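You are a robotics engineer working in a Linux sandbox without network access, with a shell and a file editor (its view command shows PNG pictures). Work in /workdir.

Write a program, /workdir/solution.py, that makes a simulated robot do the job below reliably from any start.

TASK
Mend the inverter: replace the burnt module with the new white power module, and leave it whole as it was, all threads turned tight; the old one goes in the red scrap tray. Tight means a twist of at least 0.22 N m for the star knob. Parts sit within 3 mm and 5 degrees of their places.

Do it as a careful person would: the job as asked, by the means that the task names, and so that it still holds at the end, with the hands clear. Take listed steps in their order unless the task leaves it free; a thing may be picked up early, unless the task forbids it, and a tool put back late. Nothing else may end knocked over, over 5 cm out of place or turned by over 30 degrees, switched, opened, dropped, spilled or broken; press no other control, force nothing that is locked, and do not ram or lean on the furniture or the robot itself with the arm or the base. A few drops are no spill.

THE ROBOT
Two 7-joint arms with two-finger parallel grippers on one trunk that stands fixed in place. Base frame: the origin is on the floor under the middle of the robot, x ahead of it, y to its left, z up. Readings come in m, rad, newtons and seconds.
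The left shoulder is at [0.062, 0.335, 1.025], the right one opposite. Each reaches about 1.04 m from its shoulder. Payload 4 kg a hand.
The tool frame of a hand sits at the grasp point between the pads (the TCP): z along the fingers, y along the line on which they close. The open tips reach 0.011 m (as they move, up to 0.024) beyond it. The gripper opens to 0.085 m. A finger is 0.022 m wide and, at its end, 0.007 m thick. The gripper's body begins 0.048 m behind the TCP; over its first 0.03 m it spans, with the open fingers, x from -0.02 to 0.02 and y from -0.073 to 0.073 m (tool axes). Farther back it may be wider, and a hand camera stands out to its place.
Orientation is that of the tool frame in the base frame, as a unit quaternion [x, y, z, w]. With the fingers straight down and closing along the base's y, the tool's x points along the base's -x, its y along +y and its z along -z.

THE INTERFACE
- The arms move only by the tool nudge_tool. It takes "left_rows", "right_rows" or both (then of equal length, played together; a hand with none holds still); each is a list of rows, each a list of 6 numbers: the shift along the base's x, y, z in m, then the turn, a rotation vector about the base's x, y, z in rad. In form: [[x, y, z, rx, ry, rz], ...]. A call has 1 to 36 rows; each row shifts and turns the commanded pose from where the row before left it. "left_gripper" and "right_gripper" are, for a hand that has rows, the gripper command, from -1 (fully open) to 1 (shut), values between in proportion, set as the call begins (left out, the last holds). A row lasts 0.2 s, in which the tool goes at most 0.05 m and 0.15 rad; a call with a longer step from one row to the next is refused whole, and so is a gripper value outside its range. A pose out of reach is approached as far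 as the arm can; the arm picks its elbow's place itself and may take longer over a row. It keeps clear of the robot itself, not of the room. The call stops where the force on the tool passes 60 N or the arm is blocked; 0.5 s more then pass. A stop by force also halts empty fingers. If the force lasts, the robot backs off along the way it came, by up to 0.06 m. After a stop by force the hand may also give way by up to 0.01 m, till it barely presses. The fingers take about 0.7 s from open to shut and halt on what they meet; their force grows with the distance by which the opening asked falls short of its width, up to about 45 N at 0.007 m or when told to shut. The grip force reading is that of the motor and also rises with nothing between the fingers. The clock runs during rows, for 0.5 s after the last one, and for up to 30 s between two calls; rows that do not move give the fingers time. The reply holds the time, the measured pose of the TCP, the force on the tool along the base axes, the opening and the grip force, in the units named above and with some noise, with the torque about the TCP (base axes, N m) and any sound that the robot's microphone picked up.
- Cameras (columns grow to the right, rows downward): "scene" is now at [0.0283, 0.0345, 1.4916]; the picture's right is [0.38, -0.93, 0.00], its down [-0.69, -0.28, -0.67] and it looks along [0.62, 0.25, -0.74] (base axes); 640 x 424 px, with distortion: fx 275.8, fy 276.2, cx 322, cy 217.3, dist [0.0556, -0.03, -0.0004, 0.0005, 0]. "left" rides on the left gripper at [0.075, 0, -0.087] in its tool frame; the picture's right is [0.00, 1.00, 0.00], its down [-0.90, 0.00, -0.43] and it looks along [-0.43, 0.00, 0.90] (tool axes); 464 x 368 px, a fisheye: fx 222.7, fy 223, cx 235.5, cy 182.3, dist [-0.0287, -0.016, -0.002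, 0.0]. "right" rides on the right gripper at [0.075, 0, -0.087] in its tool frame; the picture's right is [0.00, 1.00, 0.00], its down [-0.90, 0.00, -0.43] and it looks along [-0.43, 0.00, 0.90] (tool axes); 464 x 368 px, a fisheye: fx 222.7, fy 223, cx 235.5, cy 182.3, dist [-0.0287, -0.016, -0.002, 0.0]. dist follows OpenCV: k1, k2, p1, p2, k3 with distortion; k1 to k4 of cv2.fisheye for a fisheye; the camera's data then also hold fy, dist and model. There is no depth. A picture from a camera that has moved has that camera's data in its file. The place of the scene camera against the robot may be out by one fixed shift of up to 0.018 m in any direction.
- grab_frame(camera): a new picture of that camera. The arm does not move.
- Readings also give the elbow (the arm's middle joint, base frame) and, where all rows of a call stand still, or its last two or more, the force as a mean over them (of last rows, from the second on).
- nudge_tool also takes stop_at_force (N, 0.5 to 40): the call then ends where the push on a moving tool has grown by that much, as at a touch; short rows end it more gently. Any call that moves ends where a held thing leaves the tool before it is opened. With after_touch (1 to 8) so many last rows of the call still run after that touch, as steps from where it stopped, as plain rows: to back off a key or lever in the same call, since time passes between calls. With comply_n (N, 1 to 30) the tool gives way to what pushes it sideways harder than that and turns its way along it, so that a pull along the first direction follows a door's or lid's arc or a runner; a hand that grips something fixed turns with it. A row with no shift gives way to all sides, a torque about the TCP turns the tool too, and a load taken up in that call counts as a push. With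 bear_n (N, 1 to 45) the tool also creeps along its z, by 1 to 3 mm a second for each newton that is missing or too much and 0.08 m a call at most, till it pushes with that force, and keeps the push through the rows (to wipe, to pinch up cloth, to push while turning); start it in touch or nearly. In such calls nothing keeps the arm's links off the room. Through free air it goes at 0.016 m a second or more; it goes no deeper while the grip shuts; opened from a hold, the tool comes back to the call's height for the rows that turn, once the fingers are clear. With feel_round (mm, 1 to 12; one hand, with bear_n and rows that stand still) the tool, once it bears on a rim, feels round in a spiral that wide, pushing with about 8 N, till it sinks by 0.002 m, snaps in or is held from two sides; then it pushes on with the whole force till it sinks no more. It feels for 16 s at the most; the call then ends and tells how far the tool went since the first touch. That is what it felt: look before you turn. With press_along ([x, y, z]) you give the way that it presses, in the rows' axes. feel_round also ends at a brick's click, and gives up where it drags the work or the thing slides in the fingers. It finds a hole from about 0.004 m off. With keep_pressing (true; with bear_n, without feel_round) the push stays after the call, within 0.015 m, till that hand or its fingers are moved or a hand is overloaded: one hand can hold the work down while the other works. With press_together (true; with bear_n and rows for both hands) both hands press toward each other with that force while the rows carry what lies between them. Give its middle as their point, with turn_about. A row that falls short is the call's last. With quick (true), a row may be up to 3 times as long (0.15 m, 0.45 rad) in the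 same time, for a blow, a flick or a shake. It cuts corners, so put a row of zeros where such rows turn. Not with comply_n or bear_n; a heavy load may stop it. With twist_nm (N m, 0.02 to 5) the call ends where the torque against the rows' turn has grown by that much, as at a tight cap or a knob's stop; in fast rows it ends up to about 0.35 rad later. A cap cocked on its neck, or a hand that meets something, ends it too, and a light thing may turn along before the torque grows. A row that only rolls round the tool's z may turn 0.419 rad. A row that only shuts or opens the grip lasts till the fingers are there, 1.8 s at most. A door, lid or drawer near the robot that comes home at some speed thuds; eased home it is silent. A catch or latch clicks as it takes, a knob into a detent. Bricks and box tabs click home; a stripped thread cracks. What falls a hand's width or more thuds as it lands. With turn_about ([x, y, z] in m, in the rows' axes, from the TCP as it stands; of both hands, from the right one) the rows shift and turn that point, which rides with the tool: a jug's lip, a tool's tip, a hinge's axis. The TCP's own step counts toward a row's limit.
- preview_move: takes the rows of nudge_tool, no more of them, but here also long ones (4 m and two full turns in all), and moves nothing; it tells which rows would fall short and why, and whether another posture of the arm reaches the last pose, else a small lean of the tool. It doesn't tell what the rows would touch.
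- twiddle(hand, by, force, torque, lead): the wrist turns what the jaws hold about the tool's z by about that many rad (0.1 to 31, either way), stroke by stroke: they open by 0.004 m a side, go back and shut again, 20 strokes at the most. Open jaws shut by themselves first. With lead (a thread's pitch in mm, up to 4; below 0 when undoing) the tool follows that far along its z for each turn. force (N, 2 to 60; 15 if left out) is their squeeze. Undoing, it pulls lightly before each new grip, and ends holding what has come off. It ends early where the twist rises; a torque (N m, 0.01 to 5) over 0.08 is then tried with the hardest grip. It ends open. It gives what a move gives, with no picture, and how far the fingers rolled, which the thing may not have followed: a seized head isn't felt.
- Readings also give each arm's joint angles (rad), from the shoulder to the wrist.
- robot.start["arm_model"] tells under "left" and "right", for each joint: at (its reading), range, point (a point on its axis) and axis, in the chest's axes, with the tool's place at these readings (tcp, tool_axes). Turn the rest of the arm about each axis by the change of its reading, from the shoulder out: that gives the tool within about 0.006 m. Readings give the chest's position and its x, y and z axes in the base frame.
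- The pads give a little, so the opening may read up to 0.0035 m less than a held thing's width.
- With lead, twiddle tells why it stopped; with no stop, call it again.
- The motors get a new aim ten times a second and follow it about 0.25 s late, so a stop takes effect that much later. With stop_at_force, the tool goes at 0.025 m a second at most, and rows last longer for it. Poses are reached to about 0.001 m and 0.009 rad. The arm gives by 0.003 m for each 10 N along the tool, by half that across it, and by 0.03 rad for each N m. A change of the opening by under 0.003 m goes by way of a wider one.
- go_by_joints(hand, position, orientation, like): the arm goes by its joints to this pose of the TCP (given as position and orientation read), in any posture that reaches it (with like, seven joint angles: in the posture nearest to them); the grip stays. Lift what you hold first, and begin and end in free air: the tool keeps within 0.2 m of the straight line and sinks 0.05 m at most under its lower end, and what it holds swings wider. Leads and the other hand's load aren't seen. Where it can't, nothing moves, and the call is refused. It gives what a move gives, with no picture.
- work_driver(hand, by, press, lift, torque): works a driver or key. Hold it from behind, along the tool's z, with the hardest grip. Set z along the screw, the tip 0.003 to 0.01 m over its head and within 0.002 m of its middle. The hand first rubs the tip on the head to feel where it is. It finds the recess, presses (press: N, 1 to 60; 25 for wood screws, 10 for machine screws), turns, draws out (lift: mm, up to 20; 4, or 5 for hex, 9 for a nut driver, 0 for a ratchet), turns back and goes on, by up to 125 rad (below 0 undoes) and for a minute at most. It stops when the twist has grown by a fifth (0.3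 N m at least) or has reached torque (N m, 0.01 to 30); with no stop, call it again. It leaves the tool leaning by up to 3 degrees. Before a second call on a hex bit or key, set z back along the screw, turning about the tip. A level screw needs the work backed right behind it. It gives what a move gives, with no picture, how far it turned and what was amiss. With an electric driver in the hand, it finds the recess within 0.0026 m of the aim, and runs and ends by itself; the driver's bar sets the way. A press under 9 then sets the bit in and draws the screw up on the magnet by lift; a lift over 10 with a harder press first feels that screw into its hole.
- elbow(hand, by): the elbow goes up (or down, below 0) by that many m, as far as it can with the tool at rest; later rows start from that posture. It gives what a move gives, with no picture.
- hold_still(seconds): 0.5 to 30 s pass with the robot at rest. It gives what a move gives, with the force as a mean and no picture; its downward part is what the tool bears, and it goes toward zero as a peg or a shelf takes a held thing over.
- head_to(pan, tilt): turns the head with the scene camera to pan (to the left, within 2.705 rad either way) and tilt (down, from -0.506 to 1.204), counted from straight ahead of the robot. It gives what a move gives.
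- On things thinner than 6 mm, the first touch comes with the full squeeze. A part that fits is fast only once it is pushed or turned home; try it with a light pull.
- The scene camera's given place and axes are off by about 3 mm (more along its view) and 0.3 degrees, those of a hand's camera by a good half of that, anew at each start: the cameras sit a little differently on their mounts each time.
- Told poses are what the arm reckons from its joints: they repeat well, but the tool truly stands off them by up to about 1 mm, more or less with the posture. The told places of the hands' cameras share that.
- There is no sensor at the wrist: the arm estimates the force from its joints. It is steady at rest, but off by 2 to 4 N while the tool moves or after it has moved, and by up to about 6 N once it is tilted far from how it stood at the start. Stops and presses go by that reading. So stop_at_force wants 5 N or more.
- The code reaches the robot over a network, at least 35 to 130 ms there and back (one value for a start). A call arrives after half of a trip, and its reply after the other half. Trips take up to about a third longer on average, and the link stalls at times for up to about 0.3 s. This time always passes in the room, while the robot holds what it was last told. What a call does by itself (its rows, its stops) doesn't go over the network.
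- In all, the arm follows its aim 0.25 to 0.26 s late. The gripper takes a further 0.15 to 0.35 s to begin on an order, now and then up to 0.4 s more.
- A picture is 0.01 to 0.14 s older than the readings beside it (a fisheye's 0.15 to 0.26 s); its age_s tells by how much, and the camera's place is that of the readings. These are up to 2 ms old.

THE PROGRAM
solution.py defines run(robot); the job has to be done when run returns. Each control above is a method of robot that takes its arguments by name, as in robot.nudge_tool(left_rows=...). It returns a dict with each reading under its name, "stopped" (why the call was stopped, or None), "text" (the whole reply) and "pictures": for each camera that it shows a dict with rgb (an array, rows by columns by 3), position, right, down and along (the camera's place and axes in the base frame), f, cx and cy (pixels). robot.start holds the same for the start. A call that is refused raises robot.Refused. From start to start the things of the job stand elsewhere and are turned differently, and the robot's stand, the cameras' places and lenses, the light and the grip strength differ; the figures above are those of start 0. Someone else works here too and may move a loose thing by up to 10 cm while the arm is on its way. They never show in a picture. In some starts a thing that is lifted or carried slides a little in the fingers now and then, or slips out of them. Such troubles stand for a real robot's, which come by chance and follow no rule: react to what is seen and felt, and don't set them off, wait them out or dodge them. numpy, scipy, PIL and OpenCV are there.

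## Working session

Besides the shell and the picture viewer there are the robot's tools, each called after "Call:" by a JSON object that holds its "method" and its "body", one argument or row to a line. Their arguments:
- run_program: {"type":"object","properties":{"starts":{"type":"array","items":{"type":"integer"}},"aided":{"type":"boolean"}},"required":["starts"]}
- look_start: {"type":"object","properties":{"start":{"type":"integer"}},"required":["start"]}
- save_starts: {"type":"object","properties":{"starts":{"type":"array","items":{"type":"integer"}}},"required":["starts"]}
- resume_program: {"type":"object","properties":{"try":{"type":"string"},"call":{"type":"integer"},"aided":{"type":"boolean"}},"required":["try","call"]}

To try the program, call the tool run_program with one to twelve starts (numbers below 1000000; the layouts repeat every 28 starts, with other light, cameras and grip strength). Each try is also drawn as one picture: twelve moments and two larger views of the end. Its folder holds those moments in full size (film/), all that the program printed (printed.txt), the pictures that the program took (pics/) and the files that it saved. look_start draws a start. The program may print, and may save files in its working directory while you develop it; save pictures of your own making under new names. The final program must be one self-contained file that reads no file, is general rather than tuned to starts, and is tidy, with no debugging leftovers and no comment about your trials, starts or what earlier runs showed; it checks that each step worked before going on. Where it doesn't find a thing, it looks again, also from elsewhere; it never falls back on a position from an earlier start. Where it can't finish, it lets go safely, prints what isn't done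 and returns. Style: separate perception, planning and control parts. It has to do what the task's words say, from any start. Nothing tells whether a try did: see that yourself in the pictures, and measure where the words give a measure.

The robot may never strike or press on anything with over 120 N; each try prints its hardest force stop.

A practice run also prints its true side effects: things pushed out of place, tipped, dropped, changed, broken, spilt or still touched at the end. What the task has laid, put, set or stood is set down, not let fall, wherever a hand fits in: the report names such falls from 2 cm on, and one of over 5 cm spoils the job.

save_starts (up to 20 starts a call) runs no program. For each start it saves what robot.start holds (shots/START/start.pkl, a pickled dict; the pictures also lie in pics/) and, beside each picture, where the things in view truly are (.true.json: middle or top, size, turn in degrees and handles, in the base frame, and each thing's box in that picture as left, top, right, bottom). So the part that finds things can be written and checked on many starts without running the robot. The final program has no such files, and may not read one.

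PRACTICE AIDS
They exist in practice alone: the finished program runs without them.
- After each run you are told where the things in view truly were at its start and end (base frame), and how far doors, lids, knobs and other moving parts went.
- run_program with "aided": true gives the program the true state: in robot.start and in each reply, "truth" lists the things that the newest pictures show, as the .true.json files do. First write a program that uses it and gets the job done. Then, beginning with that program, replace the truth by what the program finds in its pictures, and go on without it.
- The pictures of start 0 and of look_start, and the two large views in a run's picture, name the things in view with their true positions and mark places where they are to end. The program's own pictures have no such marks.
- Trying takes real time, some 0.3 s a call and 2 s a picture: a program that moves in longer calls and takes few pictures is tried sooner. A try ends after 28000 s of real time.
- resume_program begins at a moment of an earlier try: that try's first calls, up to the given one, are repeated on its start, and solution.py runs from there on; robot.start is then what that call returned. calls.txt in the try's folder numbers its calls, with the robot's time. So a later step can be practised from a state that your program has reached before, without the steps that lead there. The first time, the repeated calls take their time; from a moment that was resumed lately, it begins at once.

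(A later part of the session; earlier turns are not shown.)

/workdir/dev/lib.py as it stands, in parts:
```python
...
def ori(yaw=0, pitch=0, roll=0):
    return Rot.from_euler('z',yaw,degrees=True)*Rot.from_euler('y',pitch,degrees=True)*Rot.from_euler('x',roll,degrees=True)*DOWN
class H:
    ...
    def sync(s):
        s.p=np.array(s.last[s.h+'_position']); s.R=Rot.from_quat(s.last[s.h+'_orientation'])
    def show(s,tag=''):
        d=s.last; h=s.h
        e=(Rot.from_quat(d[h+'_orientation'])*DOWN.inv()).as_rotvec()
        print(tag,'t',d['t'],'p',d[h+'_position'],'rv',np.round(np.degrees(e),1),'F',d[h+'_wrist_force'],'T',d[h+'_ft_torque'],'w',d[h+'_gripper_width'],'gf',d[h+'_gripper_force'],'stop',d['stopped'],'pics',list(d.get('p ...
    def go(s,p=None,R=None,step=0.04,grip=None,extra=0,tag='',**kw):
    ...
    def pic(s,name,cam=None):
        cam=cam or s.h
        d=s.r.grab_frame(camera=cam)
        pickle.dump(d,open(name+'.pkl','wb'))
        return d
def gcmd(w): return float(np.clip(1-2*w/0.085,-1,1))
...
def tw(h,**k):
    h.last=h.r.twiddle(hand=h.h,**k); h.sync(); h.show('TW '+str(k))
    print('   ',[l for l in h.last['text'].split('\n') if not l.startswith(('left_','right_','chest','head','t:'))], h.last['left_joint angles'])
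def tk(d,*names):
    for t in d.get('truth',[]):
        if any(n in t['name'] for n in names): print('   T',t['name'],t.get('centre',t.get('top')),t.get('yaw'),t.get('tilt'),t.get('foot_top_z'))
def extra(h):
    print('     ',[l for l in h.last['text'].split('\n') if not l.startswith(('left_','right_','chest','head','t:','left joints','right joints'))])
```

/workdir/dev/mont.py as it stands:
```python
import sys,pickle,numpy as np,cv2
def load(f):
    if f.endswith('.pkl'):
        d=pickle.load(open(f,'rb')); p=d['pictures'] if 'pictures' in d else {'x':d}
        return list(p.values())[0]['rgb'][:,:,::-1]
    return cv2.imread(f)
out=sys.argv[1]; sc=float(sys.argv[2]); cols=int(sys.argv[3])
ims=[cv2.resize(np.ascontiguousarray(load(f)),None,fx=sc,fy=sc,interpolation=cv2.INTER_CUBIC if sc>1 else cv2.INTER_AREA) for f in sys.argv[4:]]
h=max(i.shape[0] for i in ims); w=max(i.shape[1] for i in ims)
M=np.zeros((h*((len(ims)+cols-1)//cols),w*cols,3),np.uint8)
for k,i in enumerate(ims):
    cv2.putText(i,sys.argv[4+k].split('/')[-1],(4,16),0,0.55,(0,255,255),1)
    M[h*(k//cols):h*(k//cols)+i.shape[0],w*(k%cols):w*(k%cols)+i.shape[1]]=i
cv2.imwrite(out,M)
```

```bash
cd /workdir; grep -v '^  up\|^  pre' runs/009_start0/printed.txt | sed 's/ T \[[^]]*\]//; s/stopped in row.*/STOP/; s/pics.*//' | grep 'OFF\|  T '
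```

```text
   T white power module [0.665, 0.371, 0.795] -90.0 0 [0.783, 0.808]
   T white power module [0.664, 0.298, 0.809] -90.0 0 [0.796, 0.821]
OFF mod [0. 0.] t 351.8 p [0.6652, 0.299, 0.8116] rv [  0.    0.1 -89.8] F [-1.9, -0.8, 9.2] w 0.05 gf 44.5 stop None 
OFF mod [1. 0.] t 356.5 p [0.6655, 0.2992, 0.8119] rv [  0.    0.1 -89.8] F [-1.1, 0.0, 7.8] w 0.05 gf 44.5 stop None 
OFF mod [2. 0.] t 361.0 p [0.6654, 0.2992, 0.8159] rv [  0.3  -0.1 -89.8] F [0.4, -1.3, 0.0] w 0.05 gf 44.5 stop STOP
OFF mod [3. 0.] t 365.0 p [0.6697, 0.2992, 0.8185] rv [  0.1  -0.1 -89.8] F [0.1, -1.9, 1.5] w 0.05 gf 44.3 stop STOP
OFF mod [-2.  0.] t 369.5 p [0.6649, 0.2991, 0.8118] rv [ -0.1   0.  -90.2] F [1.1, 0.8, 6.3] w 0.05 gf 44.0 stop None 
OFF mod [-3.  0.] t 373.9 p [0.6621, 0.2988, 0.8188] rv [ -0.6   0.4 -90.3] F [0.9, -1.3, 1.5] w 0.05 gf 44.6 stop STOP
OFF mod [0. 2.] t 378.2 p [0.6646, 0.2995, 0.8118] rv [  0.   0. -90.] F [-0.2, -3.3, 7.9] w 0.05 gf 45.2 stop None 
OFF mod [0. 3.] t 382.8 p [0.6644, 0.2996, 0.8119] rv [  0.    0.  -90.2] F [-1.5, -3.1, 8.0] w 0.05 gf 44.7 stop None 
OFF mod [ 0. -2.] t 388.1 p [0.6645, 0.2984, 0.812] rv [  0.3   0.1 -90. ] F [0.0, 2.9, 2.1] w 0.05 gf 44.0 stop STOP
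OFF mod [ 0. -3.] t 392.2 p [0.6655, 0.2941, 0.8189] rv [  0.1  -0.1 -90. ] F [0.2, -1.1, 1.7] w 0.05 gf 44.6 stop STOP
   T white power module [0.665, 0.371, 0.795] -90.0 0 [0.783, 0.808]
   T white power module [0.665, 0.294, 0.808] -90.0 0 [0.796, 0.821]
   T finned heat sink [0.665, 0.335, 0.783] -90.0 0 [0.74, 0.827]
   T white power module [0.665, 0.371, 0.795] -90.0 0 [0.783, 0.808]
   T white power module [0.665, 0.299, 0.795] -90.0 0 [0.783, 0.808]
   T finned heat sink [0.665, 0.335, 0.783] -90.0 0 [0.74, 0.827]
   T blue clamp bar [0.664, 0.335, 0.837] -90.0 0 [0.832, 0.843]
OFF bar [0. 0.] t 415.6 p [0.6642, 0.3355, 0.8303] rv [  0.1  -0.1 -89.8] F [0.3, 0.1, 5.1] w 0.02 gf 44.9 stop None 
OFF bar [1. 0.] t 422.2 p [0.6651, 0.3355, 0.8304] rv [  0.1  -0.1 -89.8] F [-0.4, -0.8, 7.5] w 0.02 gf 45.0 stop None 
OFF bar [2. 0.] t 428.9 p [0.6657, 0.3357, 0.8305] rv [  0.   -0.3 -89.8] F [-0.8, -0.8, 7.6] w 0.02 gf 44.8 stop None 
OFF bar [3. 0.] t 434.0 p [0.6658, 0.3355, 0.8502] rv [ -0.1  -0.3 -90. ] F [-0.9, -0.9, 0.4] w 0.02 gf 44.7 stop STOP
OFF bar [-2.  0.] t 439.6 p [0.6644, 0.335, 0.8305] rv [  0.1  -0.1 -90. ] F [0.0, -0.9, 3.9] w 0.02 gf 44.6 stop None 
OFF bar [0. 2.] t 444.7 p [0.6664, 0.3363, 0.8507] rv [  0.1   0.1 -90. ] F [0.3, -0.7, 2.6] w 0.02 gf 45.0 stop STOP
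OFF bar [0. 3.] t 448.6 p [0.6648, 0.3389, 0.8523] rv [  0.1   0.1 -90. ] F [1.8, -0.6, 1.4] w 0.02 gf 45.1 stop STOP
OFF bar [ 0. -2.] t 455.0 p [0.6649, 0.3342, 0.8304] rv [  0.    0.  -89.8] F [0.2, 3.8, 4.4] w 0.02 gf 45.1 stop STOP
   T blue clamp bar [0.664, 0.332, 0.837] -90.0 0 [0.832, 0.842]
   T finned heat sink [0.665, 0.335, 0.783] -90.0 0 [0.74, 0.827]
   T white power module [0.665, 0.371, 0.795] -90.0 0 [0.783, 0.808]
   T white power module [0.665, 0.299, 0.795] -90.0 0 [0.783, 0.808]
   T blue clamp bar [0.665, 0.334, 0.81] -90.0 0 [0.805, 0.815]
   T finned heat sink [0.665, 0.335, 0.783] -90.0 0 [0.74, 0.827]
   T star knob [0.665, 0.335, 0.843] -150.0 0 [0.831, 0.854]
OFF knob [0. 0.] t 479.5 p [0.6654, 0.3336, 0.8532] rv [ -0.4  -0.1 -90. ] F [1.1, -1.0, 2.6] w 0.032 gf 44.6 stop STOP
OFF knob [1. 0.] t 483.4 p [0.6658, 0.3349, 0.8578] rv [  0.1   0.  -90. ] F [-0.3, 0.1, 0.6] w 0.032 gf 44.3 stop STOP
OFF knob [2. 0.] t 487.0 p [0.6672, 0.3357, 0.8577] rv [  0.1   0.1 -90. ] F [0.0, 0.9, 2.4] w 0.032 gf 44.1 stop STOP
OFF knob [3. 0.] t 490.7 p [0.6681, 0.3348, 0.8578] rv [  0.1   0.1 -90. ] F [0.3, -1.8, 2.5] w 0.032 gf 44.2 stop STOP
OFF knob [-2.  0.] t 495.1 p [0.6643, 0.3337, 0.8531] rv [ -0.4  -0.3 -90.1] F [1.9, -1.7, 2.7] w 0.032 gf 44.3 stop STOP
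OFF knob [0. 2.] t 499.0 p [0.6639, 0.3382, 0.8577] rv [  0.    0.1 -90.2] F [0.4, -1.1, 1.1] w 0.032 gf 44.4 stop STOP
OFF knob [0. 3.] t 502.8 p [0.6648, 0.3383, 0.8579] rv [  0.1   0.  -90. ] F [-0.3, -1.7, 3.7] w 0.032 gf 43.5 stop STOP
OFF knob [ 0. -2.] t 506.7 p [0.6647, 0.3328, 0.8578] rv [  0.1   0.  -90. ] F [1.1, -2.0, 1.1] w 0.032 gf 44.3 stop STOP
   T star knob [0.665, 0.334, 0.843] -150.0 1 [0.831, 0.854]
   T finned heat sink [0.659, 0.336, 0.783] -90.0 0 [0.74, 0.827]
```

```bash
cd /workdir; sed 's/ T \[[^]]*\]//; s/stopped in row.*/STOP/; s/pics.*//' runs/009_start0/printed.txt | tail -28 | cut -c1-125; grep -n "" runs/009_start0/calls.txt | tail -28 | awk '{printf "%s %s %s; ", $1,$2,$4}'; cd runs/009_start0; python3 ../../dev/mont.py /tmp/m.png 1.3 3 e0.pkl e2.pkl e4.pkl e5.pkl e8.pkl e9.pkl
```

```text
 t 476.0 p [0.6652, 0.3335, 0.8618] rv [ -0.3  -0.1 -90. ] F [1.1, -0.3, 0.6] w 0.032 gf 44.6 stop None 
   T star knob [0.665, 0.335, 0.843] -150.0 0 [0.831, 0.854]
  pre t 477.0 p [0.6653, 0.3336, 0.8621] rv [ -0.3  -0.1 -90. ] F [0.9, -0.6, 0.1] w 0.032 gf 43.8 stop None 
OFF knob [0. 0.] t 479.5 p [0.6654, 0.3336, 0.8532] rv [ -0.4  -0.1 -90. ] F [1.1, -1.0, 2.6] w 0.032 gf 44.6 stop STOP
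  up t 480.4 p [0.6651, 0.3341, 0.8622] rv [ -0.3  -0.1 -90.2] F [0.7, -0.8, -1.6] w 0.032 gf 44.2 stop None 
  pre t 481.4 p [0.6663, 0.3356, 0.8624] rv [  0.1   0.  -90. ] F [0.5, 0.0, -0.6] w 0.032 gf 44.4 stop None 
OFF knob [1. 0.] t 483.4 p [0.6658, 0.3349, 0.8578] rv [  0.1   0.  -90. ] F [-0.3, 0.1, 0.6] w 0.032 gf 44.3 stop STOP
  up t 484.1 p [0.6661, 0.3349, 0.8619] rv [  0.1   0.  -90. ] F [0.7, -0.2, -1.2] w 0.032 gf 44.5 stop None 
  pre t 485.1 p [0.6669, 0.3356, 0.8615] rv [  0.1   0.1 -90. ] F [0.4, 0.2, 0.2] w 0.032 gf 44.4 stop None 
OFF knob [2. 0.] t 487.0 p [0.6672, 0.3357, 0.8577] rv [  0.1   0.1 -90. ] F [0.0, 0.9, 2.4] w 0.032 gf 44.1 stop STOP
  up t 487.8 p [0.6672, 0.3355, 0.8619] rv [  0.1   0.1 -90. ] F [0.2, -0.1, 1.0] w 0.032 gf 44.5 stop None 
  pre t 488.7 p [0.6678, 0.3346, 0.8615] rv [  0.1   0.  -90. ] F [-0.6, -0.2, 2.1] w 0.032 gf 44.2 stop None 
OFF knob [3. 0.] t 490.7 p [0.6681, 0.3348, 0.8578] rv [  0.1   0.1 -90. ] F [0.3, -1.8, 2.5] w 0.032 gf 44.2 stop STOP
  up t 491.5 p [0.6674, 0.3343, 0.8614] rv [  0.1   0.1 -90. ] F [0.6, -2.2, -0.5] w 0.032 gf 44.6 stop None 
  pre t 492.6 p [0.6629, 0.3349, 0.862] rv [ -0.1  -0.4 -90. ] F [0.3, -0.7, 0.0] w 0.032 gf 44.5 stop None 
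OFF knob [-2.  0.] t 495.1 p [0.6643, 0.3337, 0.8531] rv [ -0.4  -0.3 -90.1] F [1.9, -1.7, 2.7] w 0.032 gf 44.3 stop STOP
  up t 496.0 p [0.6636, 0.3355, 0.8629] rv [  0.   -0.5 -90.2] F [0.4, 0.8, -0.9] w 0.032 gf 44.5 stop None 
  pre t 496.9 p [0.6639, 0.338, 0.8622] rv [ -0.1   0.3 -90.2] F [0.6, -1.3, 0.3] w 0.032 gf 44.2 stop None 
OFF knob [0. 2.] t 499.0 p [0.6639, 0.3382, 0.8577] rv [  0.    0.1 -90.2] F [0.4, -1.1, 1.1] w 0.032 gf 44.4 stop STOP
  up t 499.7 p [0.6639, 0.338, 0.8621] rv [  0.1   0.1 -90.2] F [0.5, -1.0, -1.3] w 0.032 gf 44.0 stop None 
  pre t 500.8 p [0.6647, 0.3379, 0.8617] rv [  0.    0.1 -90. ] F [-0.1, -1.5, 0.7] w 0.032 gf 44.0 stop None 
OFF knob [0. 3.] t 502.8 p [0.6648, 0.3383, 0.8579] rv [  0.1   0.  -90. ] F [-0.3, -1.7, 3.7] w 0.032 gf 43.5 stop STOP
  up t 503.6 p [0.6648, 0.3379, 0.8618] rv [  0.3  -0.1 -90. ] F [-0.3, -2.0, -0.5] w 0.032 gf 44.2 stop None 
  pre t 504.7 p [0.6645, 0.3324, 0.8615] rv [  0.3  -0.1 -90.2] F [0.5, -0.3, -0.2] w 0.032 gf 44.1 stop None 
OFF knob [ 0. -2.] t 506.7 p [0.6647, 0.3328, 0.8578] rv [  0.1   0.  -90. ] F [1.1, -2.0, 1.1] w 0.032 gf 44.3 stop STOP
  up t 507.5 p [0.665, 0.3328, 0.8621] rv [  0.3  -0.1 -90. ] F [1.3, -1.9, -1.8] w 0.032 gf 44.3 stop None 
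   T star knob [0.665, 0.334, 0.843] -150.0 1 [0.831, 0.854]
   T finned heat sink [0.659, 0.336, 0.783] -90.0 0 [0.74, 0.827]
183:183 474.9 nudge_tool; 184:184 476.0 nudge_tool; 185:185 476.1 grab_frame; 186:186 477.0 nudge_tool; 187:187 479.5 nudge_tool; 188:188 480.4 nudge_tool; 189:189 481.4 nudge_tool; 190:190 483.4 nudge_tool; 191:191 484.1 nudge_tool; 192:192 485.1 nudge_tool; 193:193 487.0 nudge_tool; 194:194 487.8 nudge_tool; 195:195 488.7 nudge_tool; 196:196 490.7 nudge_tool; 197:197 491.5 nudge_tool; 198:198 492.6 nudge_tool; 199:199 495.1 nudge_tool; 200:200 496.0 nudge_tool; 201:201 496.9 nudge_tool; 202:202 499.0 nudge_tool; 203:203 499.7 nudge_tool; 204:204 500.8 nudge_tool; 205:205 502.8 nudge_tool; 206:206 503.6 nudge_tool; 207:207 504.7 nudge_tool; 208:208 506.7 nudge_tool; 209:209 507.5 nudge_tool; 210:210 507.5 grab_frame; 
```

View /tmp/m.png

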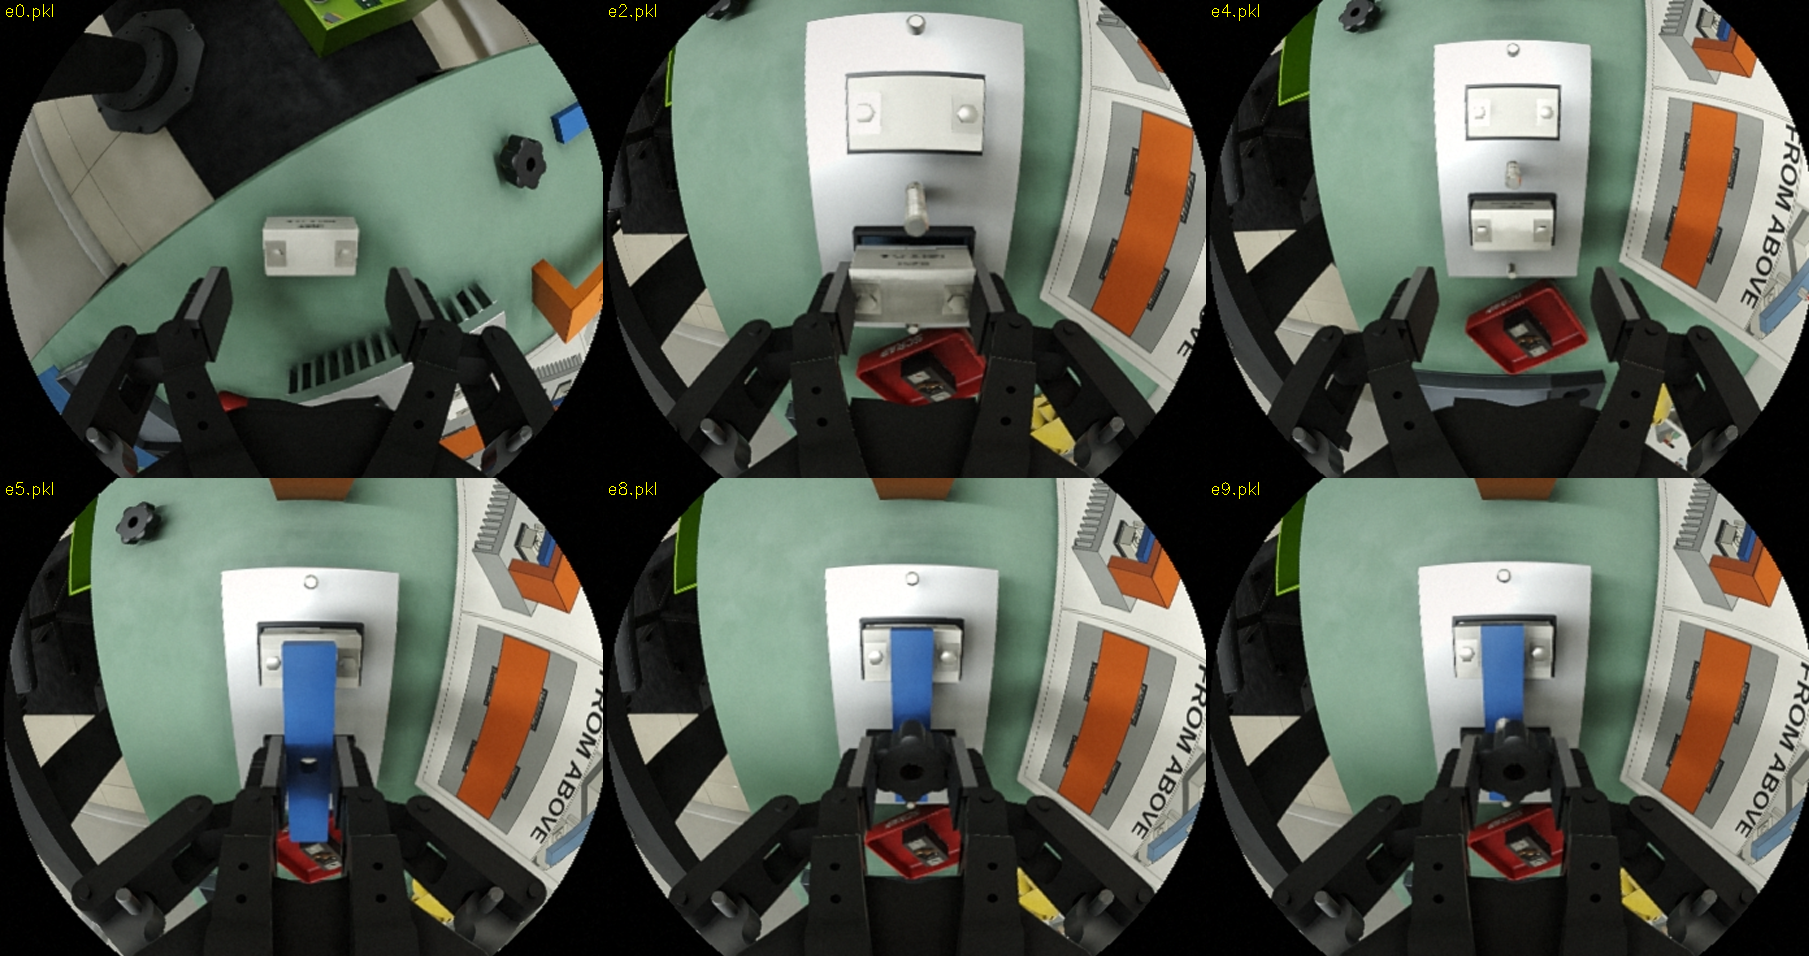

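```bash
cd /workdir; cat >> dev/lib.py <<'E'
def settle(h,p,R,n=3):
    for i in range(n):
        h.sync(); h.go(p,R,extra=1,tag='  settle')
E
cat dev/lib.py > solution.py; cat >> solution.py <<'E'
def run(robot):
    h=H(robot)
    tk(h.pic('f0'),'knob','sink')
    h.go(h.p+[0,0,0.009],step=0.005); tk(h.pic('f1'),'knob','sink')
    h.go([0.665,0.337,0.862]); tk(h.pic('f1'),'knob','sink')
    settle(h,[0.665,0.334,0.862],ori(-90));  tk(h.pic('f1'),'knob','sink')
    h.go(h.p+[0,0,-0.014],step=0.002,stop_at_force=8); tk(h.pic('f2'),'knob','sink')
    h.go(extra=2,bear_n=8,feel_round=3); extra(h); tk(h.pic('f2'),'knob','sink')
    for i in range(5):
        tw(h,by=[6.28,31,31,31,31][i],force=15,torque=0.35,lead=1.25); tk(h.pic('f%d'%(3+i)),'knob','sink','bar')
        if h.last['stopped']: break
E
```

```text
(no output)
```

Call:
{"method": "resume_program", "body": {
  "try": "runs/009_start0",
  "call": 199,
  "aided": true
}}

```text
start 0: the program ran to its end; ended at 704 s after 21 calls; force stops 0; side effects: none; picture: runs/010_start0/film.png
truly, at the start (base frame, m): white power module middle [0.665, 0.371, 0.795], turned -90.0 degrees; white power module middle [0.522, 0.328, 0.752], turned -31.0 degrees; blue clamp bar middle [0.665, 0.335, 0.81], turned -90.0 degrees; orange finger guard middle [0.665, 0.335, 0.816], turned -90.0 degrees; burnt module middle [0.665, 0.299, 0.795], turned -90.0 degrees; red scrap tray top [0.681, 0.162, 0.744], turned -147.0 degrees; finned heat sink middle [0.665, 0.335, 0.783], turned -90.0 degrees; grey caddy middle [0.651, -0.025, 0.753], turned -90.0 degrees
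truly, at the end (base frame, m): white power module middle [0.661, 0.372, 0.795], turned -91.0 degrees; white power module middle [0.659, 0.3, 0.795], turned -91.0 degrees; blue clamp bar middle [0.66, 0.335, 0.81], turned -91.0 degrees; star knob middle [0.66, 0.336, 0.826], turned 175.0 degrees; orange finger guard middle [0.665, 0.559, 0.772], turned -90.0 degrees; burnt module middle [0.681, 0.162, 0.756], turned -147.0 degrees; red scrap tray top [0.681, 0.162, 0.744], turned -147.0 degrees; finned heat sink middle [0.66, 0.336, 0.783], turned -91.0 degrees; red scrap tray middle [0.681, 0.162, 0.751], turned -147.0 degrees; leaflet middle [0.871, 0.446, 0.873], turned -93.0 degrees; grey caddy middle [0.651, -0.025, 0.753], turned -90.0 degrees; yellow cloth middle [0.868, -0.003, 0.761], its own corners [[0.853, 0.016, 0.741], [0.877, -0.101, 0.742], [0.818, 0.025, 0.768], [0.836, 0.089, 0.741]], 20% lying open
[0.18, -0.12, 0.13] w 0.032 gf 44.1 stop stopped in row 3 (left hand): it sank and bears again, or is held from two sides; the commanded pose is now the measured one pics []
      ['the left tool went since the first touch: [-0.005, 0.0014, -0.0047]', 'stopped in row 3 (left hand): it sank and bears again, or is held from two sides; the commanded pose is now the measured one']
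   T star knob [0.66, 0.336, 0.834] -150.0 0 [0.822, 0.845]
   T finned heat sink [0.66, 0.336, 0.784] -91.0 0 [0.74, 0.827]
TW {'by': 6.28, 'force': 15, 'torque': 0.35, 'lead': 1.25} t 537.2 p [0.6606, 0.3363, 0.8522] rv [ 0.   0.9 89.6] F [-0.5, -0.2, 2.4] T [0.02, -0.07, -0.01] w 0.0475 gf 0.0 stop None pics []
    ['fingers rolled: 6.283', 'strokes: 3'] [-0.155, 0.89, -0.295, 1.143, 0.239, 1.152, 1.443]
   T blue clamp bar [0.66, 0.335, 0.81] -91.0 0 [0.805, 0.815]
   T star knob [0.66, 0.336, 0.833] -150.0 0 [0.821, 0.844]
   T finned heat sink [0.66, 0.336, 0.783] -91.0 0 [0.74, 0.827]
TW {'by': 31, 'force': 15, 'torque': 0.35, 'lead': 1.25} t 601.4 p [0.6609, 0.3362, 0.8505] rv [ 0.3  0.6 -0.9] F [-1.4, -0.6, 0.8] T [0.1, -0.11, 0.07] w 0.0475 gf 0.1 stop None pics []
    ['fingers rolled: 14.137', 'strokes: 6'] [-0.3, 0.97, -0.668, 1.134, 0.581, 1.229, 2.813]
   T blue clamp bar [0.66, 0.335, 0.81] -91.0 0 [0.805, 0.815]
   T star knob [0.66, 0.336, 0.83] 119.0 0 [0.818, 0.841]
   T finned heat sink [0.66, 0.336, 0.783] -91.0 0 [0.74, 0.827]
TW {'by': 31, 'force': 15, 'torque': 0.35, 'lead': 1.25} t 663.5 p [0.6604, 0.3357, 0.8483] rv [ 0.1  0.  -1.4] F [0.5, 0.0, -0.1] T [-0.03, 0.04, 0.05] w 0.0475 gf 0.0 stop None pics []
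    ['fingers rolled: 12.566', 'strokes: 5'] [-0.312, 0.969, -0.682, 1.155, 0.592, 1.206, 2.812]
   T blue clamp bar [0.66, 0.335, 0.81] -91.0 0 [0.805, 0.815]
   T star knob [0.66, 0.336, 0.827] 119.0 0 [0.816, 0.839]
   T finned heat sink [0.66, 0.336, 0.783] -91.0 0 [0.74, 0.827]
TW {'by': 31, 'force': 15, 'torque': 0.35, 'lead': 1.25} t 704.0 p [0.6601, 0.3355, 0.8483] rv [  0.4  -0.7 115.7] F [1.1, -1.4, 0.6] T [0.27, 0.22, 0.04] w 0.0475 gf 0.0 stop the twist at the wrist rose to the torque asked for pics []
    ['fingers rolled: 5.166', 'strokes: 4', 'stopped: the twist at the wrist rose to the torque asked for'] [-0.108, 0.876, -0.216, 1.171, 0.197, 1.115, 1.002]
   T blue clamp bar [0.66, 0.335, 0.81] -91.0 0 [0.805, 0.815]
   T star knob [0.66, 0.336, 0.826] 175.0 0 [0.815, 0.838]
   T finned heat sink [0.66, 0.336, 0.783] -91.0 0 [0.74, 0.827]
```

```bash
cd /workdir; sed 's/stopped in row.*/STOP/; s/pics.*//' runs/010_start0/printed.txt | cut -c1-330 | head -40
```

```text
   T star knob [0.664, 0.335, 0.834] -150.0 0 [0.822, 0.845]
   T finned heat sink [0.664, 0.335, 0.783] -90.0 0 [0.74, 0.827]
 t 496.1 p [0.6643, 0.3352, 0.867] rv [  0.   -0.8 -90.1] F [0.9, -0.3, 1.9] T [0.11, 0.01, -0.09] w 0.032 gf 44.5 stop None 
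   T star knob [0.664, 0.337, 0.846] -150.0 0 [0.835, 0.858]
   T finned heat sink [0.66, 0.336, 0.783] -91.0 0 [0.74, 0.827]
 t 496.9 p [0.6636, 0.3379, 0.8617] rv [ -0.4  -0.3 -90.2] F [0.7, -1.8, 0.2] T [0.28, 0.11, -0.11] w 0.032 gf 44.2 stop None 
   T star knob [0.663, 0.339, 0.842] -150.0 0 [0.831, 0.854]
   T finned heat sink [0.66, 0.336, 0.783] -91.0 0 [0.74, 0.827]
  settle t 497.9 p [0.6648, 0.3341, 0.8621] rv [  0.4   0.1 -90.2] F [0.4, -1.4, -0.4] T [0.05, 0.17, 0.0] w 0.032 gf 44.2 stop None 
  settle t 498.8 p [0.6649, 0.3344, 0.8619] rv [ -0.4  -0.3 -89.7] F [1.1, -1.5, -0.3] T [0.18, 0.21, 0.05] w 0.032 gf 44.9 stop None 
  settle t 499.8 p [0.6652, 0.3333, 0.8627] rv [  0.4   0.1 -90.2] F [0.7, -0.3, -0.6] T [-0.02, 0.08, 0.01] w 0.032 gf 44.4 stop None 
   T star knob [0.665, 0.335, 0.843] -150.0 1 [0.832, 0.855]
   T finned heat sink [0.66, 0.336, 0.783] -91.0 0 [0.74, 0.827]
 t 501.6 p [0.665, 0.3337, 0.8578] rv [  0.4   0.1 -90.2] F [-0.7, -2.0, 2.9] T [0.36, 0.04, -0.14] w 0.032 gf 44.3 stop STOP
   T star knob [0.665, 0.335, 0.839] -150.0 1 [0.827, 0.85]
   T finned heat sink [0.66, 0.336, 0.783] -91.0 0 [0.74, 0.827]
 t 514.2 p [0.6602, 0.335, 0.8531] rv [ -0.3  -0.4 -90.5] F [-0.7, -1.2, 1.1] T [0.18, -0.12, 0.13] w 0.032 gf 44.1 stop STOP
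      ['the left tool went since the first touch: [-0.005, 0.0014, -0.0047]', 'STOP
   T star knob [0.66, 0.336, 0.834] -150.0 0 [0.822, 0.845]
   T finned heat sink [0.66, 0.336, 0.784] -91.0 0 [0.74, 0.827]
TW {'by': 6.28, 'force': 15, 'torque': 0.35, 'lead': 1.25} t 537.2 p [0.6606, 0.3363, 0.8522] rv [ 0.   0.9 89.6] F [-0.5, -0.2, 2.4] T [0.02, -0.07, -0.01] w 0.0475 gf 0.0 stop None 
    ['fingers rolled: 6.283', 'strokes: 3'] [-0.155, 0.89, -0.295, 1.143, 0.239, 1.152, 1.443]
   T blue clamp bar [0.66, 0.335, 0.81] -91.0 0 [0.805, 0.815]
   T star knob [0.66, 0.336, 0.833] -150.0 0 [0.821, 0.844]
   T finned heat sink [0.66, 0.336, 0.783] -91.0 0 [0.74, 0.827]
TW {'by': 31, 'force': 15, 'torque': 0.35, 'lead': 1.25} t 601.4 p [0.6609, 0.3362, 0.8505] rv [ 0.3  0.6 -0.9] F [-1.4, -0.6, 0.8] T [0.1, -0.11, 0.07] w 0.0475 gf 0.1 stop None 
    ['fingers rolled: 14.137', 'strokes: 6'] [-0.3, 0.97, -0.668, 1.134, 0.581, 1.229, 2.813]
   T blue clamp bar [0.66, 0.335, 0.81] -91.0 0 [0.805, 0.815]
   T star knob [0.66, 0.336, 0.83] 119.0 0 [0.818, 0.841]
   T finned heat sink [0.66, 0.336, 0.783] -91.0 0 [0.74, 0.827]
TW {'by': 31, 'force': 15, 'torque': 0.35, 'lead': 1.25} t 663.5 p [0.6604, 0.3357, 0.8483] rv [ 0.1  0.  -1.4] F [0.5, 0.0, -0.1] T [-0.03, 0.04, 0.05] w 0.0475 gf 0.0 stop None 
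    ['fingers rolled: 12.566', 'strokes: 5'] [-0.312, 0.969, -0.682, 1.155, 0.592, 1.206, 2.812]
   T blue clamp bar [0.66, 0.335, 0.81] -91.0 0 [0.805, 0.815]
   T star knob [0.66, 0.336, 0.827] 119.0 0 [0.816, 0.839]
   T finned heat sink [0.66, 0.336, 0.783] -91.0 0 [0.74, 0.827]
TW {'by': 31, 'force': 15, 'torque': 0.35, 'lead': 1.25} t 704.0 p [0.6601, 0.3355, 0.8483] rv [  0.4  -0.7 115.7] F [1.1, -1.4, 0.6] T [0.27, 0.22, 0.04] w 0.0475 gf 0.0 stop the twist at the wrist rose to the torque asked for 
    ['fingers rolled: 5.166', 'strokes: 4', 'stopped: the twist at the wrist rose to the torque asked for'] [-0.108, 0.876, -0.216, 1.171, 0.197, 1.115, 1.002]
   T blue clamp bar [0.66, 0.335, 0.81] -91.0 0 [0.805, 0.815]
   T star knob [0.66, 0.336, 0.826] 175.0 0 [0.815, 0.838]
   T finned heat sink [0.66, 0.336, 0.783] -91.0 0 [0.74, 0.827]
```

```bash
cd /workdir; tail -1 runs/010_start0/calls.txt; cat dev/lib.py > solution.py; cat >> solution.py <<'E'
def probe(h,c,z0,z1,offs,R,name):
    for o in offs:
        o=np.array(o)*1e-3
        h.go([c[0]+o[0],c[1]+o[1],z0],R,step=0.005,extra=1,tag='  pre')
        h.go([c[0]+o[0],c[1]+o[1],z1],R,step=0.002,stop_at_force=10,tag='OFF %s %s'%(name,o*1e3)); 
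        h.go([h.p[0],h.p[1],z0],step=0.003,tag='  up')
def hs(h,tag):
    h.last=h.r.hold_still(seconds=1.5); h.show(tag)
def run(robot):
    h=H(robot)
    h.go([0.66,0.336,0.843],ori(115),step=0.005); hs(h,'open')
    h.go(grip=1); hs(h,'shut')
    for i in range(10):
        h.go(R=Rot.from_euler('z',-0.012)*h.R,tag='  up'); hs(h,'tw%d'%i)
        if i%3==0: tk(h.pic('g'),'knob','sink')
    h.go(grip=gcmd(0.05)); hs(h,'open'); tk(h.pic('g'),'knob','sink')
    h.go([0.66,0.336,0.90]); h.go(R=ori(0)); h.go(R=ori(-90)); print(h.last['left_joint angles'])
    h.go([0.665,0.559,0.90],grip=gcmd(0.07)); h.go([0.665,0.559,0.795],step=0.02); h.go(grip=1)
    h.go([0.665,0.559,0.92]); d=h.pic('g1'); tk(d,'guard','sink')
    c=[t for t in d['truth'] if 'sink' in t['name']][0]
    R=ori(c['yaw']); c=c['centre']
    h.go([c[0],c[1],0.92],R); h.go([c[0],c[1],0.856],step=0.01); tk(h.pic('g2'),'guard','sink')
    probe(h,c,0.856,0.835,[(0,0),(1,0),(2,0),(3,0),(-2,0),(0,2),(0,3),(0,-2)],R,'guard')
    tk(h.pic('g3'),'guard','sink')
E
```

```text
220 704.0 s grab_frame
```

Call:
{"method": "resume_program", "body": {
  "try": "runs/010_start0",
  "call": 220,
  "aided": true
}}

```text
start 0: the program ran to its end; ended at 783 s after 67 calls; force stops 1, the hardest at 69 N; side effects: hb knob is still touched; picture: runs/011_start0/film.png
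truly, at the start (base frame, m): white power module middle [0.665, 0.371, 0.795], turned -90.0 degrees; white power module middle [0.522, 0.328, 0.752], turned -31.0 degrees; blue clamp bar middle [0.665, 0.335, 0.81], turned -90.0 degrees; orange finger guard middle [0.665, 0.335, 0.816], turned -90.0 degrees; burnt module middle [0.665, 0.299, 0.795], turned -90.0 degrees; red scrap tray top [0.681, 0.162, 0.744], turned -147.0 degrees; finned heat sink middle [0.665, 0.335, 0.783], turned -90.0 degrees; grey caddy middle [0.651, -0.025, 0.753], turned -90.0 degrees
truly, at the end (base frame, m): white power module middle [0.664, 0.371, 0.795], turned -89.0 degrees; white power module middle [0.665, 0.299, 0.795], turned -89.0 degrees; blue clamp bar middle [0.665, 0.334, 0.81], turned -87.0 degrees; star knob middle [0.664, 0.335, 0.826], turned -178.0 degrees; orange finger guard middle [0.665, 0.559, 0.772], turned -90.0 degrees; burnt module middle [0.681, 0.162, 0.756], turned -147.0 degrees; red scrap tray top [0.681, 0.162, 0.744], turned -147.0 degrees; finned heat sink middle [0.664, 0.335, 0.783], turned -89.0 degrees; red scrap tray middle [0.681, 0.162, 0.751], turned -147.0 degrees; leaflet middle [0.871, 0.446, 0.873], turned -93.0 degrees; grey caddy middle [0.651, -0.025, 0.753], turned -90.0 degrees; yellow cloth middle [0.868, -0.003, 0.761], its own corners [[0.853, 0.016, 0.741], [0.877, -0.101, 0.742], [0.818, 0.025, 0.768], [0.836, 0.089, 0.741]], 20% lying open
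[0.07, -0.02, -0.02] w 0.0 gf 36.1 stop None pics []
  pre t 770.6 p [0.6598, 0.3424, 0.8618] rv [  0.3  -0.7 -35. ] F [-1.4, 0.3, 10.5] T [0.06, -0.02, -0.01] w 0.0 gf 36.0 stop None pics []
OFF guard [-2.  0.] t 772.1 p [0.6598, 0.3422, 0.8619] rv [  0.5  -0.9 -35. ] F [0.7, -0.9, 0.9] T [0.17, -0.01, -0.02] w 0.0 gf 36.0 stop stopped in row 5 (left hand): the force on the tool changed by as much as was asked; the commanded pose now lies on the row's line, as far along as the tool got pics []
  up t 773.0 p [0.6599, 0.3426, 0.8619] rv [  0.6  -0.9 -35. ] F [-1.8, -0.1, 10.4] T [0.32, 0.08, 0.0] w 0.0 gf 36.0 stop None pics []
  pre t 773.8 p [0.6599, 0.3426, 0.8619] rv [  0.6  -0.9 -35. ] F [-1.7, -0.2, 10.1] T [0.36, 0.1, 0.03] w 0.0 gf 35.7 stop None pics []
OFF guard [0. 2.] t 775.2 p [0.66, 0.3423, 0.8619] rv [  0.5  -0.8 -35. ] F [-0.2, -1.3, 0.8] T [0.21, -0.02, 0.0] w 0.0 gf 36.4 stop stopped in row 5 (left hand): the force on the tool changed by as much as was asked; the commanded pose now lies on the row's line, as far along as the tool got pics []
  up t 776.2 p [0.6602, 0.3429, 0.8618] rv [  0.3  -0.8 -34.8] F [0.4, 0.5, 10.7] T [0.43, 0.03, -0.1] w 0.0 gf 36.0 stop None pics []
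  pre t 777.0 p [0.6602, 0.3429, 0.8619] rv [  0.3  -0.8 -34.8] F [0.6, 0.4, 11.3] T [0.4, 0.07, -0.1] w 0.0 gf 35.8 stop None pics []
OFF guard [0. 3.] t 778.4 p [0.6602, 0.3428, 0.8619] rv [  0.6  -0.9 -34.8] F [0.4, -1.9, 1.9] T [0.33, 0.15, 0.19] w 0.0 gf 36.8 stop stopped in row 4 (left hand): the force on the tool changed by as much as was asked; the commanded pose now lies on the row's line, as far along as the tool got pics []
  up t 779.3 p [0.6596, 0.3429, 0.862] rv [  0.7  -0.8 -34.8] F [-2.0, -0.5, 10.6] T [0.4, 0.22, 0.08] w 0.0 gf 36.2 stop None pics []
  pre t 780.0 p [0.6597, 0.3429, 0.862] rv [  0.7  -0.8 -34.8] F [-2.1, -0.5, 10.7] T [0.36, 0.22, 0.06] w 0.0 gf 36.8 stop None pics []
OFF guard [ 0. -2.] t 781.5 p [0.6596, 0.3426, 0.862] rv [  0.5  -0.9 -34.8] F [0.6, -1.8, 2.7] T [0.27, 0.12, -0.02] w 0.0 gf 35.9 stop stopped in row 5 (left hand): the force on the tool changed by as much as was asked; the commanded pose now lies on the row's line, as far along as the tool got pics []
  up t 782.7 p [0.6597, 0.3426, 0.8619] rv [  0.5  -0.8 -34.8] F [-1.5, 0.0, 11.1] T [0.24, 0.45, -0.06] w 0.0 gf 36.0 stop None pics []
   T orange finger guard [0.665, 0.559, 0.772] -90.0 0 [0.74, 0.805]
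   T finned heat sink [0.664, 0.335, 0.783] -89.0 0 [0.74, 0.827]
```

```bash
cd /workdir; grep -v '^  up\|^  pre' runs/011_start0/printed.txt | sed 's/stopped in row.*/STOP/; s/pics.*//' | cut -c1-200 | head -32
```

```text
 t 705.0 p [0.6602, 0.3358, 0.8428] rv [-1.000e-01 -3.000e-01  1.149e+02] F [0.5, -0.9, 2.8] T [0.28, 0.14, -0.11] w 0.0475 gf 0.1 stop None 
open t 707.0 p [0.6603, 0.336, 0.8429] rv [ -0.3  -0.4 114.9] F [0.2, -1.1, 2.6] T [0.31, 0.1, -0.11] w 0.0475 gf 0.0 stop None 
 t 708.4 p [0.66, 0.3356, 0.8432] rv [ -0.   -0.  114.9] F [1.4, -1.4, 1.4] T [0.12, 0.49, 0.06] w 0.032 gf 44.6 stop None 
shut t 710.4 p [0.6601, 0.3356, 0.8432] rv [ -0.   -0.  114.9] F [0.2, -2.7, 1.3] T [0.2, 0.24, -0.1] w 0.032 gf 44.7 stop None 
tw0 t 713.2 p [0.6601, 0.3356, 0.8432] rv [ -0.   -0.  114.7] F [0.3, -2.2, -0.4] T [0.37, -0.06, 0.13] w 0.032 gf 44.7 stop None 
   T star knob [0.66, 0.336, 0.826] 175.0 0 [0.815, 0.838]
   T finned heat sink [0.66, 0.336, 0.784] -91.0 0 [0.74, 0.827]
tw1 t 716.1 p [0.6599, 0.3356, 0.8432] rv [ -0.   -0.  113.9] F [1.4, -1.2, 0.3] T [-0.02, 0.1, 0.32] w 0.032 gf 45.1 stop None 
tw2 t 718.9 p [0.6598, 0.3355, 0.8432] rv [ -0.   -0.  113.3] F [-1.6, 0.2, 2.0] T [-0.06, -0.19, 0.08] w 0.032 gf 44.8 stop None 
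tw3 t 721.7 p [0.6597, 0.3355, 0.8431] rv [ -0.   -0.  112.5] F [-0.9, -1.2, -0.6] T [0.08, -0.18, 0.14] w 0.032 gf 44.6 stop None 
   T star knob [0.66, 0.336, 0.826] 173.0 0 [0.815, 0.838]
   T finned heat sink [0.66, 0.336, 0.783] -92.0 0 [0.74, 0.827]
tw4 t 724.5 p [0.6601, 0.3357, 0.8431] rv [ -0.   -0.  111.8] F [-2.5, -2.3, -0.2] T [0.26, 0.01, 0.07] w 0.032 gf 44.9 stop None 
tw5 t 727.3 p [0.6601, 0.3357, 0.8431] rv [-0.00e+00 -1.00e-01  1.11e+02] F [1.0, -0.5, 0.6] T [0.13, 0.13, 0.13] w 0.032 gf 44.6 stop None 
tw6 t 730.1 p [0.66, 0.3356, 0.8431] rv [ -0.   -0.  110.4] F [-1.2, -1.2, 0.4] T [0.12, -0.21, 0.08] w 0.032 gf 44.5 stop None 
   T star knob [0.66, 0.336, 0.826] 171.0 0 [0.815, 0.838]
   T finned heat sink [0.66, 0.336, 0.784] -92.0 0 [0.74, 0.827]
tw7 t 733.0 p [0.6597, 0.3356, 0.8431] rv [-0.000e+00 -1.000e-01  1.097e+02] F [0.9, -0.4, -1.2] T [0.04, 0.44, 0.31] w 0.032 gf 45.1 stop None 
tw8 t 735.8 p [0.6596, 0.3355, 0.8431] rv [-1.00e-01 -0.00e+00  1.09e+02] F [0.4, -0.8, 0.3] T [0.1, 0.45, 0.25] w 0.032 gf 45.0 stop None 
tw9 t 738.6 p [0.66, 0.3357, 0.8431] rv [-1.000e-01 -0.000e+00  1.082e+02] F [-2.0, -2.0, 0.5] T [0.04, -0.01, 0.16] w 0.032 gf 45.1 stop None 
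   T star knob [0.66, 0.336, 0.826] 169.0 0 [0.815, 0.838]
   T finned heat sink [0.66, 0.336, 0.784] -93.0 0 [0.74, 0.827]
 t 739.8 p [0.6601, 0.3357, 0.8431] rv [-0.000e+00 -1.000e-01  1.077e+02] F [0.7, -1.6, 0.1] T [0.18, 0.1, -0.1] w 0.0504 gf 0.1 stop None 
open t 741.8 p [0.66, 0.3357, 0.8432] rv [-0.000e+00 -1.000e-01  1.078e+02] F [0.7, -1.2, -0.1] T [0.19, 0.18, 0.02] w 0.0504 gf 0.1 stop None 
   T star knob [0.66, 0.336, 0.826] 169.0 0 [0.815, 0.838]
   T finned heat sink [0.66, 0.336, 0.783] -93.0 0 [0.74, 0.827]
 t 742.9 p [0.6599, 0.3364, 0.9006] rv [-1.000e-01 -0.000e+00  1.077e+02] F [0.2, -0.2, -0.5] T [0.19, -0.03, 0.04] w 0.0504 gf 0.1 stop None 
 t 746.2 p [0.6604, 0.3363, 0.9001] rv [-0.3  0.  -0.2] F [1.7, -0.9, -1.5] T [0.07, 0.25, 0.06] w 0.0504 gf 0.0 stop None 
 t 748.6 p [0.6597, 0.3372, 0.8989] rv [  0.    0.  -33.4] F [1.8, -3.3, -0.1] T [0.52, 0.21, 0.12] w 0.0504 gf 0.1 stop None 
[-0.442, 1.412, -1.873, 1.082, 1.567, 1.911, 3.058]
 t 749.8 p [0.6593, 0.3412, 0.8991] rv [  0.    0.  -33.4] F [0.7, -3.2, -1.3] T [0.4, 0.06, -0.07] w 0.0704 gf 0.1 stop None 
 t 751.6 p [0.6614, 0.3458, 0.8235] rv [  1.9  -0.9 -34.4] F [-9.2, 4.0, 44.2] T [0.96, -0.08, -0.68] w 0.0785 gf 32.7 stop None 
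```

```bash
cd /workdir; cat dev/lib.py > solution.py; cat >> solution.py <<'E'
def run(robot):
    h=H(robot)
    h.go([0.66,0.336,0.843],ori(115),step=0.005)
    h.go(grip=1)
    for i in range(22):
        h.last=robot.nudge_tool(left_rows=[[0,0,0,0,0,-0.03]]*3,bear_n=20); h.sync(); h.show('tw%d'%i); extra(h)
        if i%2==0: tk(robot.grab_frame(camera='left'),'knob','sink')
        if 'crack' in h.last['text']: break
E
```

```text
(no output)
```

Call:
{"method": "resume_program", "body": {
  "try": "runs/010_start0",
  "call": 220,
  "aided": true
}}

```text
start 0: the program ran to its end; ended at 734 s after 35 calls; force stops 0; side effects: hb clamp is still touched; hb knob is still touched; picture: runs/012_start0/film.png
truly, at the start (base frame, m): white power module middle [0.665, 0.371, 0.795], turned -90.0 degrees; white power module middle [0.522, 0.328, 0.752], turned -31.0 degrees; blue clamp bar middle [0.665, 0.335, 0.81], turned -90.0 degrees; orange finger guard middle [0.665, 0.335, 0.816], turned -90.0 degrees; burnt module middle [0.665, 0.299, 0.795], turned -90.0 degrees; red scrap tray top [0.681, 0.162, 0.744], turned -147.0 degrees; finned heat sink middle [0.665, 0.335, 0.783], turned -90.0 degrees; grey caddy middle [0.651, -0.025, 0.753], turned -90.0 degrees
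truly, at the end (base frame, m): white power module middle [0.661, 0.372, 0.795], turned -92.0 degrees; white power module middle [0.659, 0.3, 0.795], turned -92.0 degrees; blue clamp bar middle [0.66, 0.335, 0.81], turned -91.0 degrees; star knob middle [0.66, 0.336, 0.826], turned 109.0 degrees; orange finger guard middle [0.665, 0.559, 0.772], turned -90.0 degrees; burnt module middle [0.681, 0.162, 0.756], turned -147.0 degrees; red scrap tray top [0.681, 0.162, 0.744], turned -147.0 degrees; finned heat sink middle [0.66, 0.336, 0.783], turned -91.0 degrees; red scrap tray middle [0.681, 0.162, 0.751], turned -147.0 degrees; leaflet middle [0.871, 0.446, 0.873], turned -93.0 degrees; grey caddy middle [0.651, -0.025, 0.753], turned -90.0 degrees; yellow cloth middle [0.868, -0.003, 0.761], its own corners [[0.853, 0.016, 0.741], [0.877, -0.101, 0.742], [0.818, 0.025, 0.768], [0.836, 0.089, 0.741]], 20% lying open
 None pics []
      []
tw10 t 720.0 p [0.6606, 0.3362, 0.8377] rv [-0.2  0.  58.5] F [-6.9, 0.4, 16.6] T [0.1, -0.01, 0.11] w 0.0353 gf 44.8 stop None pics []
      []
   T star knob [0.66, 0.336, 0.826] 147.0 0 [0.815, 0.838]
   T finned heat sink [0.66, 0.336, 0.783] -91.0 0 [0.74, 0.827]
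tw11 t 721.2 p [0.6606, 0.3362, 0.8377] rv [-0.2 -0.1 53.7] F [-7.7, 0.1, 20.9] T [0.2, 0.18, 0.42] w 0.0353 gf 44.9 stop None pics []
      []
tw12 t 722.5 p [0.6607, 0.3361, 0.838] rv [ 0.  -0.5 48.4] F [-6.8, -0.1, 20.0] T [0.29, 0.25, 0.4] w 0.0353 gf 45.1 stop None pics []
      []
   T star knob [0.66, 0.336, 0.826] 138.0 0 [0.815, 0.838]
   T finned heat sink [0.66, 0.336, 0.783] -91.0 0 [0.74, 0.827]
tw13 t 723.8 p [0.6607, 0.3361, 0.838] rv [ 0.  -0.4 43.5] F [-5.7, 0.0, 20.2] T [0.04, 0.08, 0.38] w 0.0353 gf 44.8 stop None pics []
      []
tw14 t 724.9 p [0.6608, 0.3361, 0.838] rv [ 0.  -0.2 38.2] F [-3.7, -1.8, 19.9] T [0.36, 0.26, 0.52] w 0.0353 gf 44.7 stop None pics []
      []
   T star knob [0.66, 0.336, 0.826] 128.0 0 [0.815, 0.838]
   T finned heat sink [0.66, 0.336, 0.783] -91.0 0 [0.74, 0.827]
tw15 t 726.1 p [0.6608, 0.3361, 0.838] rv [ 0.  -0.2 33. ] F [-3.9, -0.5, 21.0] T [0.15, 0.52, 0.4] w 0.0353 gf 44.7 stop None pics []
      []
tw16 t 727.5 p [0.6608, 0.336, 0.8379] rv [ 0.1 -0.3 27.9] F [-5.9, 0.5, 19.6] T [0.12, -0.03, 0.38] w 0.0353 gf 44.7 stop None pics []
      []
   T star knob [0.66, 0.336, 0.826] 118.0 0 [0.815, 0.838]
   T finned heat sink [0.66, 0.336, 0.783] -91.0 0 [0.74, 0.827]
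tw17 t 728.7 p [0.6608, 0.336, 0.8379] rv [ 0.  -0.1 23.1] F [-4.8, 0.0, 19.7] T [0.13, 0.35, 0.32] w 0.0353 gf 44.7 stop None pics []
      []
tw18 t 729.9 p [0.6607, 0.336, 0.8379] rv [ 0.  -0.2 17.7] F [-6.9, 0.0, 20.3] T [0.09, 0.25, 0.36] w 0.0353 gf 44.7 stop None pics []
      []
   T star knob [0.66, 0.336, 0.826] 110.0 0 [0.815, 0.838]
   T finned heat sink [0.66, 0.336, 0.783] -91.0 0 [0.74, 0.827]
tw19 t 731.1 p [0.6609, 0.336, 0.8379] rv [ 0.  -0.3 12.5] F [-3.5, 0.6, 19.7] T [0.12, 0.34, 0.41] w 0.0347 gf 45.2 stop None pics []
      []
tw20 t 732.3 p [0.6609, 0.336, 0.8379] rv [ 0.  -0.2  7. ] F [-1.8, -0.3, 20.8] T [0.17, 0.46, 0.27] w 0.0344 gf 44.9 stop None pics []
      []
   T star knob [0.66, 0.336, 0.826] 109.0 0 [0.815, 0.838]
   T finned heat sink [0.66, 0.336, 0.783] -91.0 0 [0.74, 0.827]
tw21 t 733.5 p [0.6609, 0.3359, 0.838] rv [ 0.  -0.3  1.9] F [-2.9, -0.9, 20.1] T [0.23, 0.43, 0.39] w 0.0337 gf 44.9 stop None pics []
      []
```

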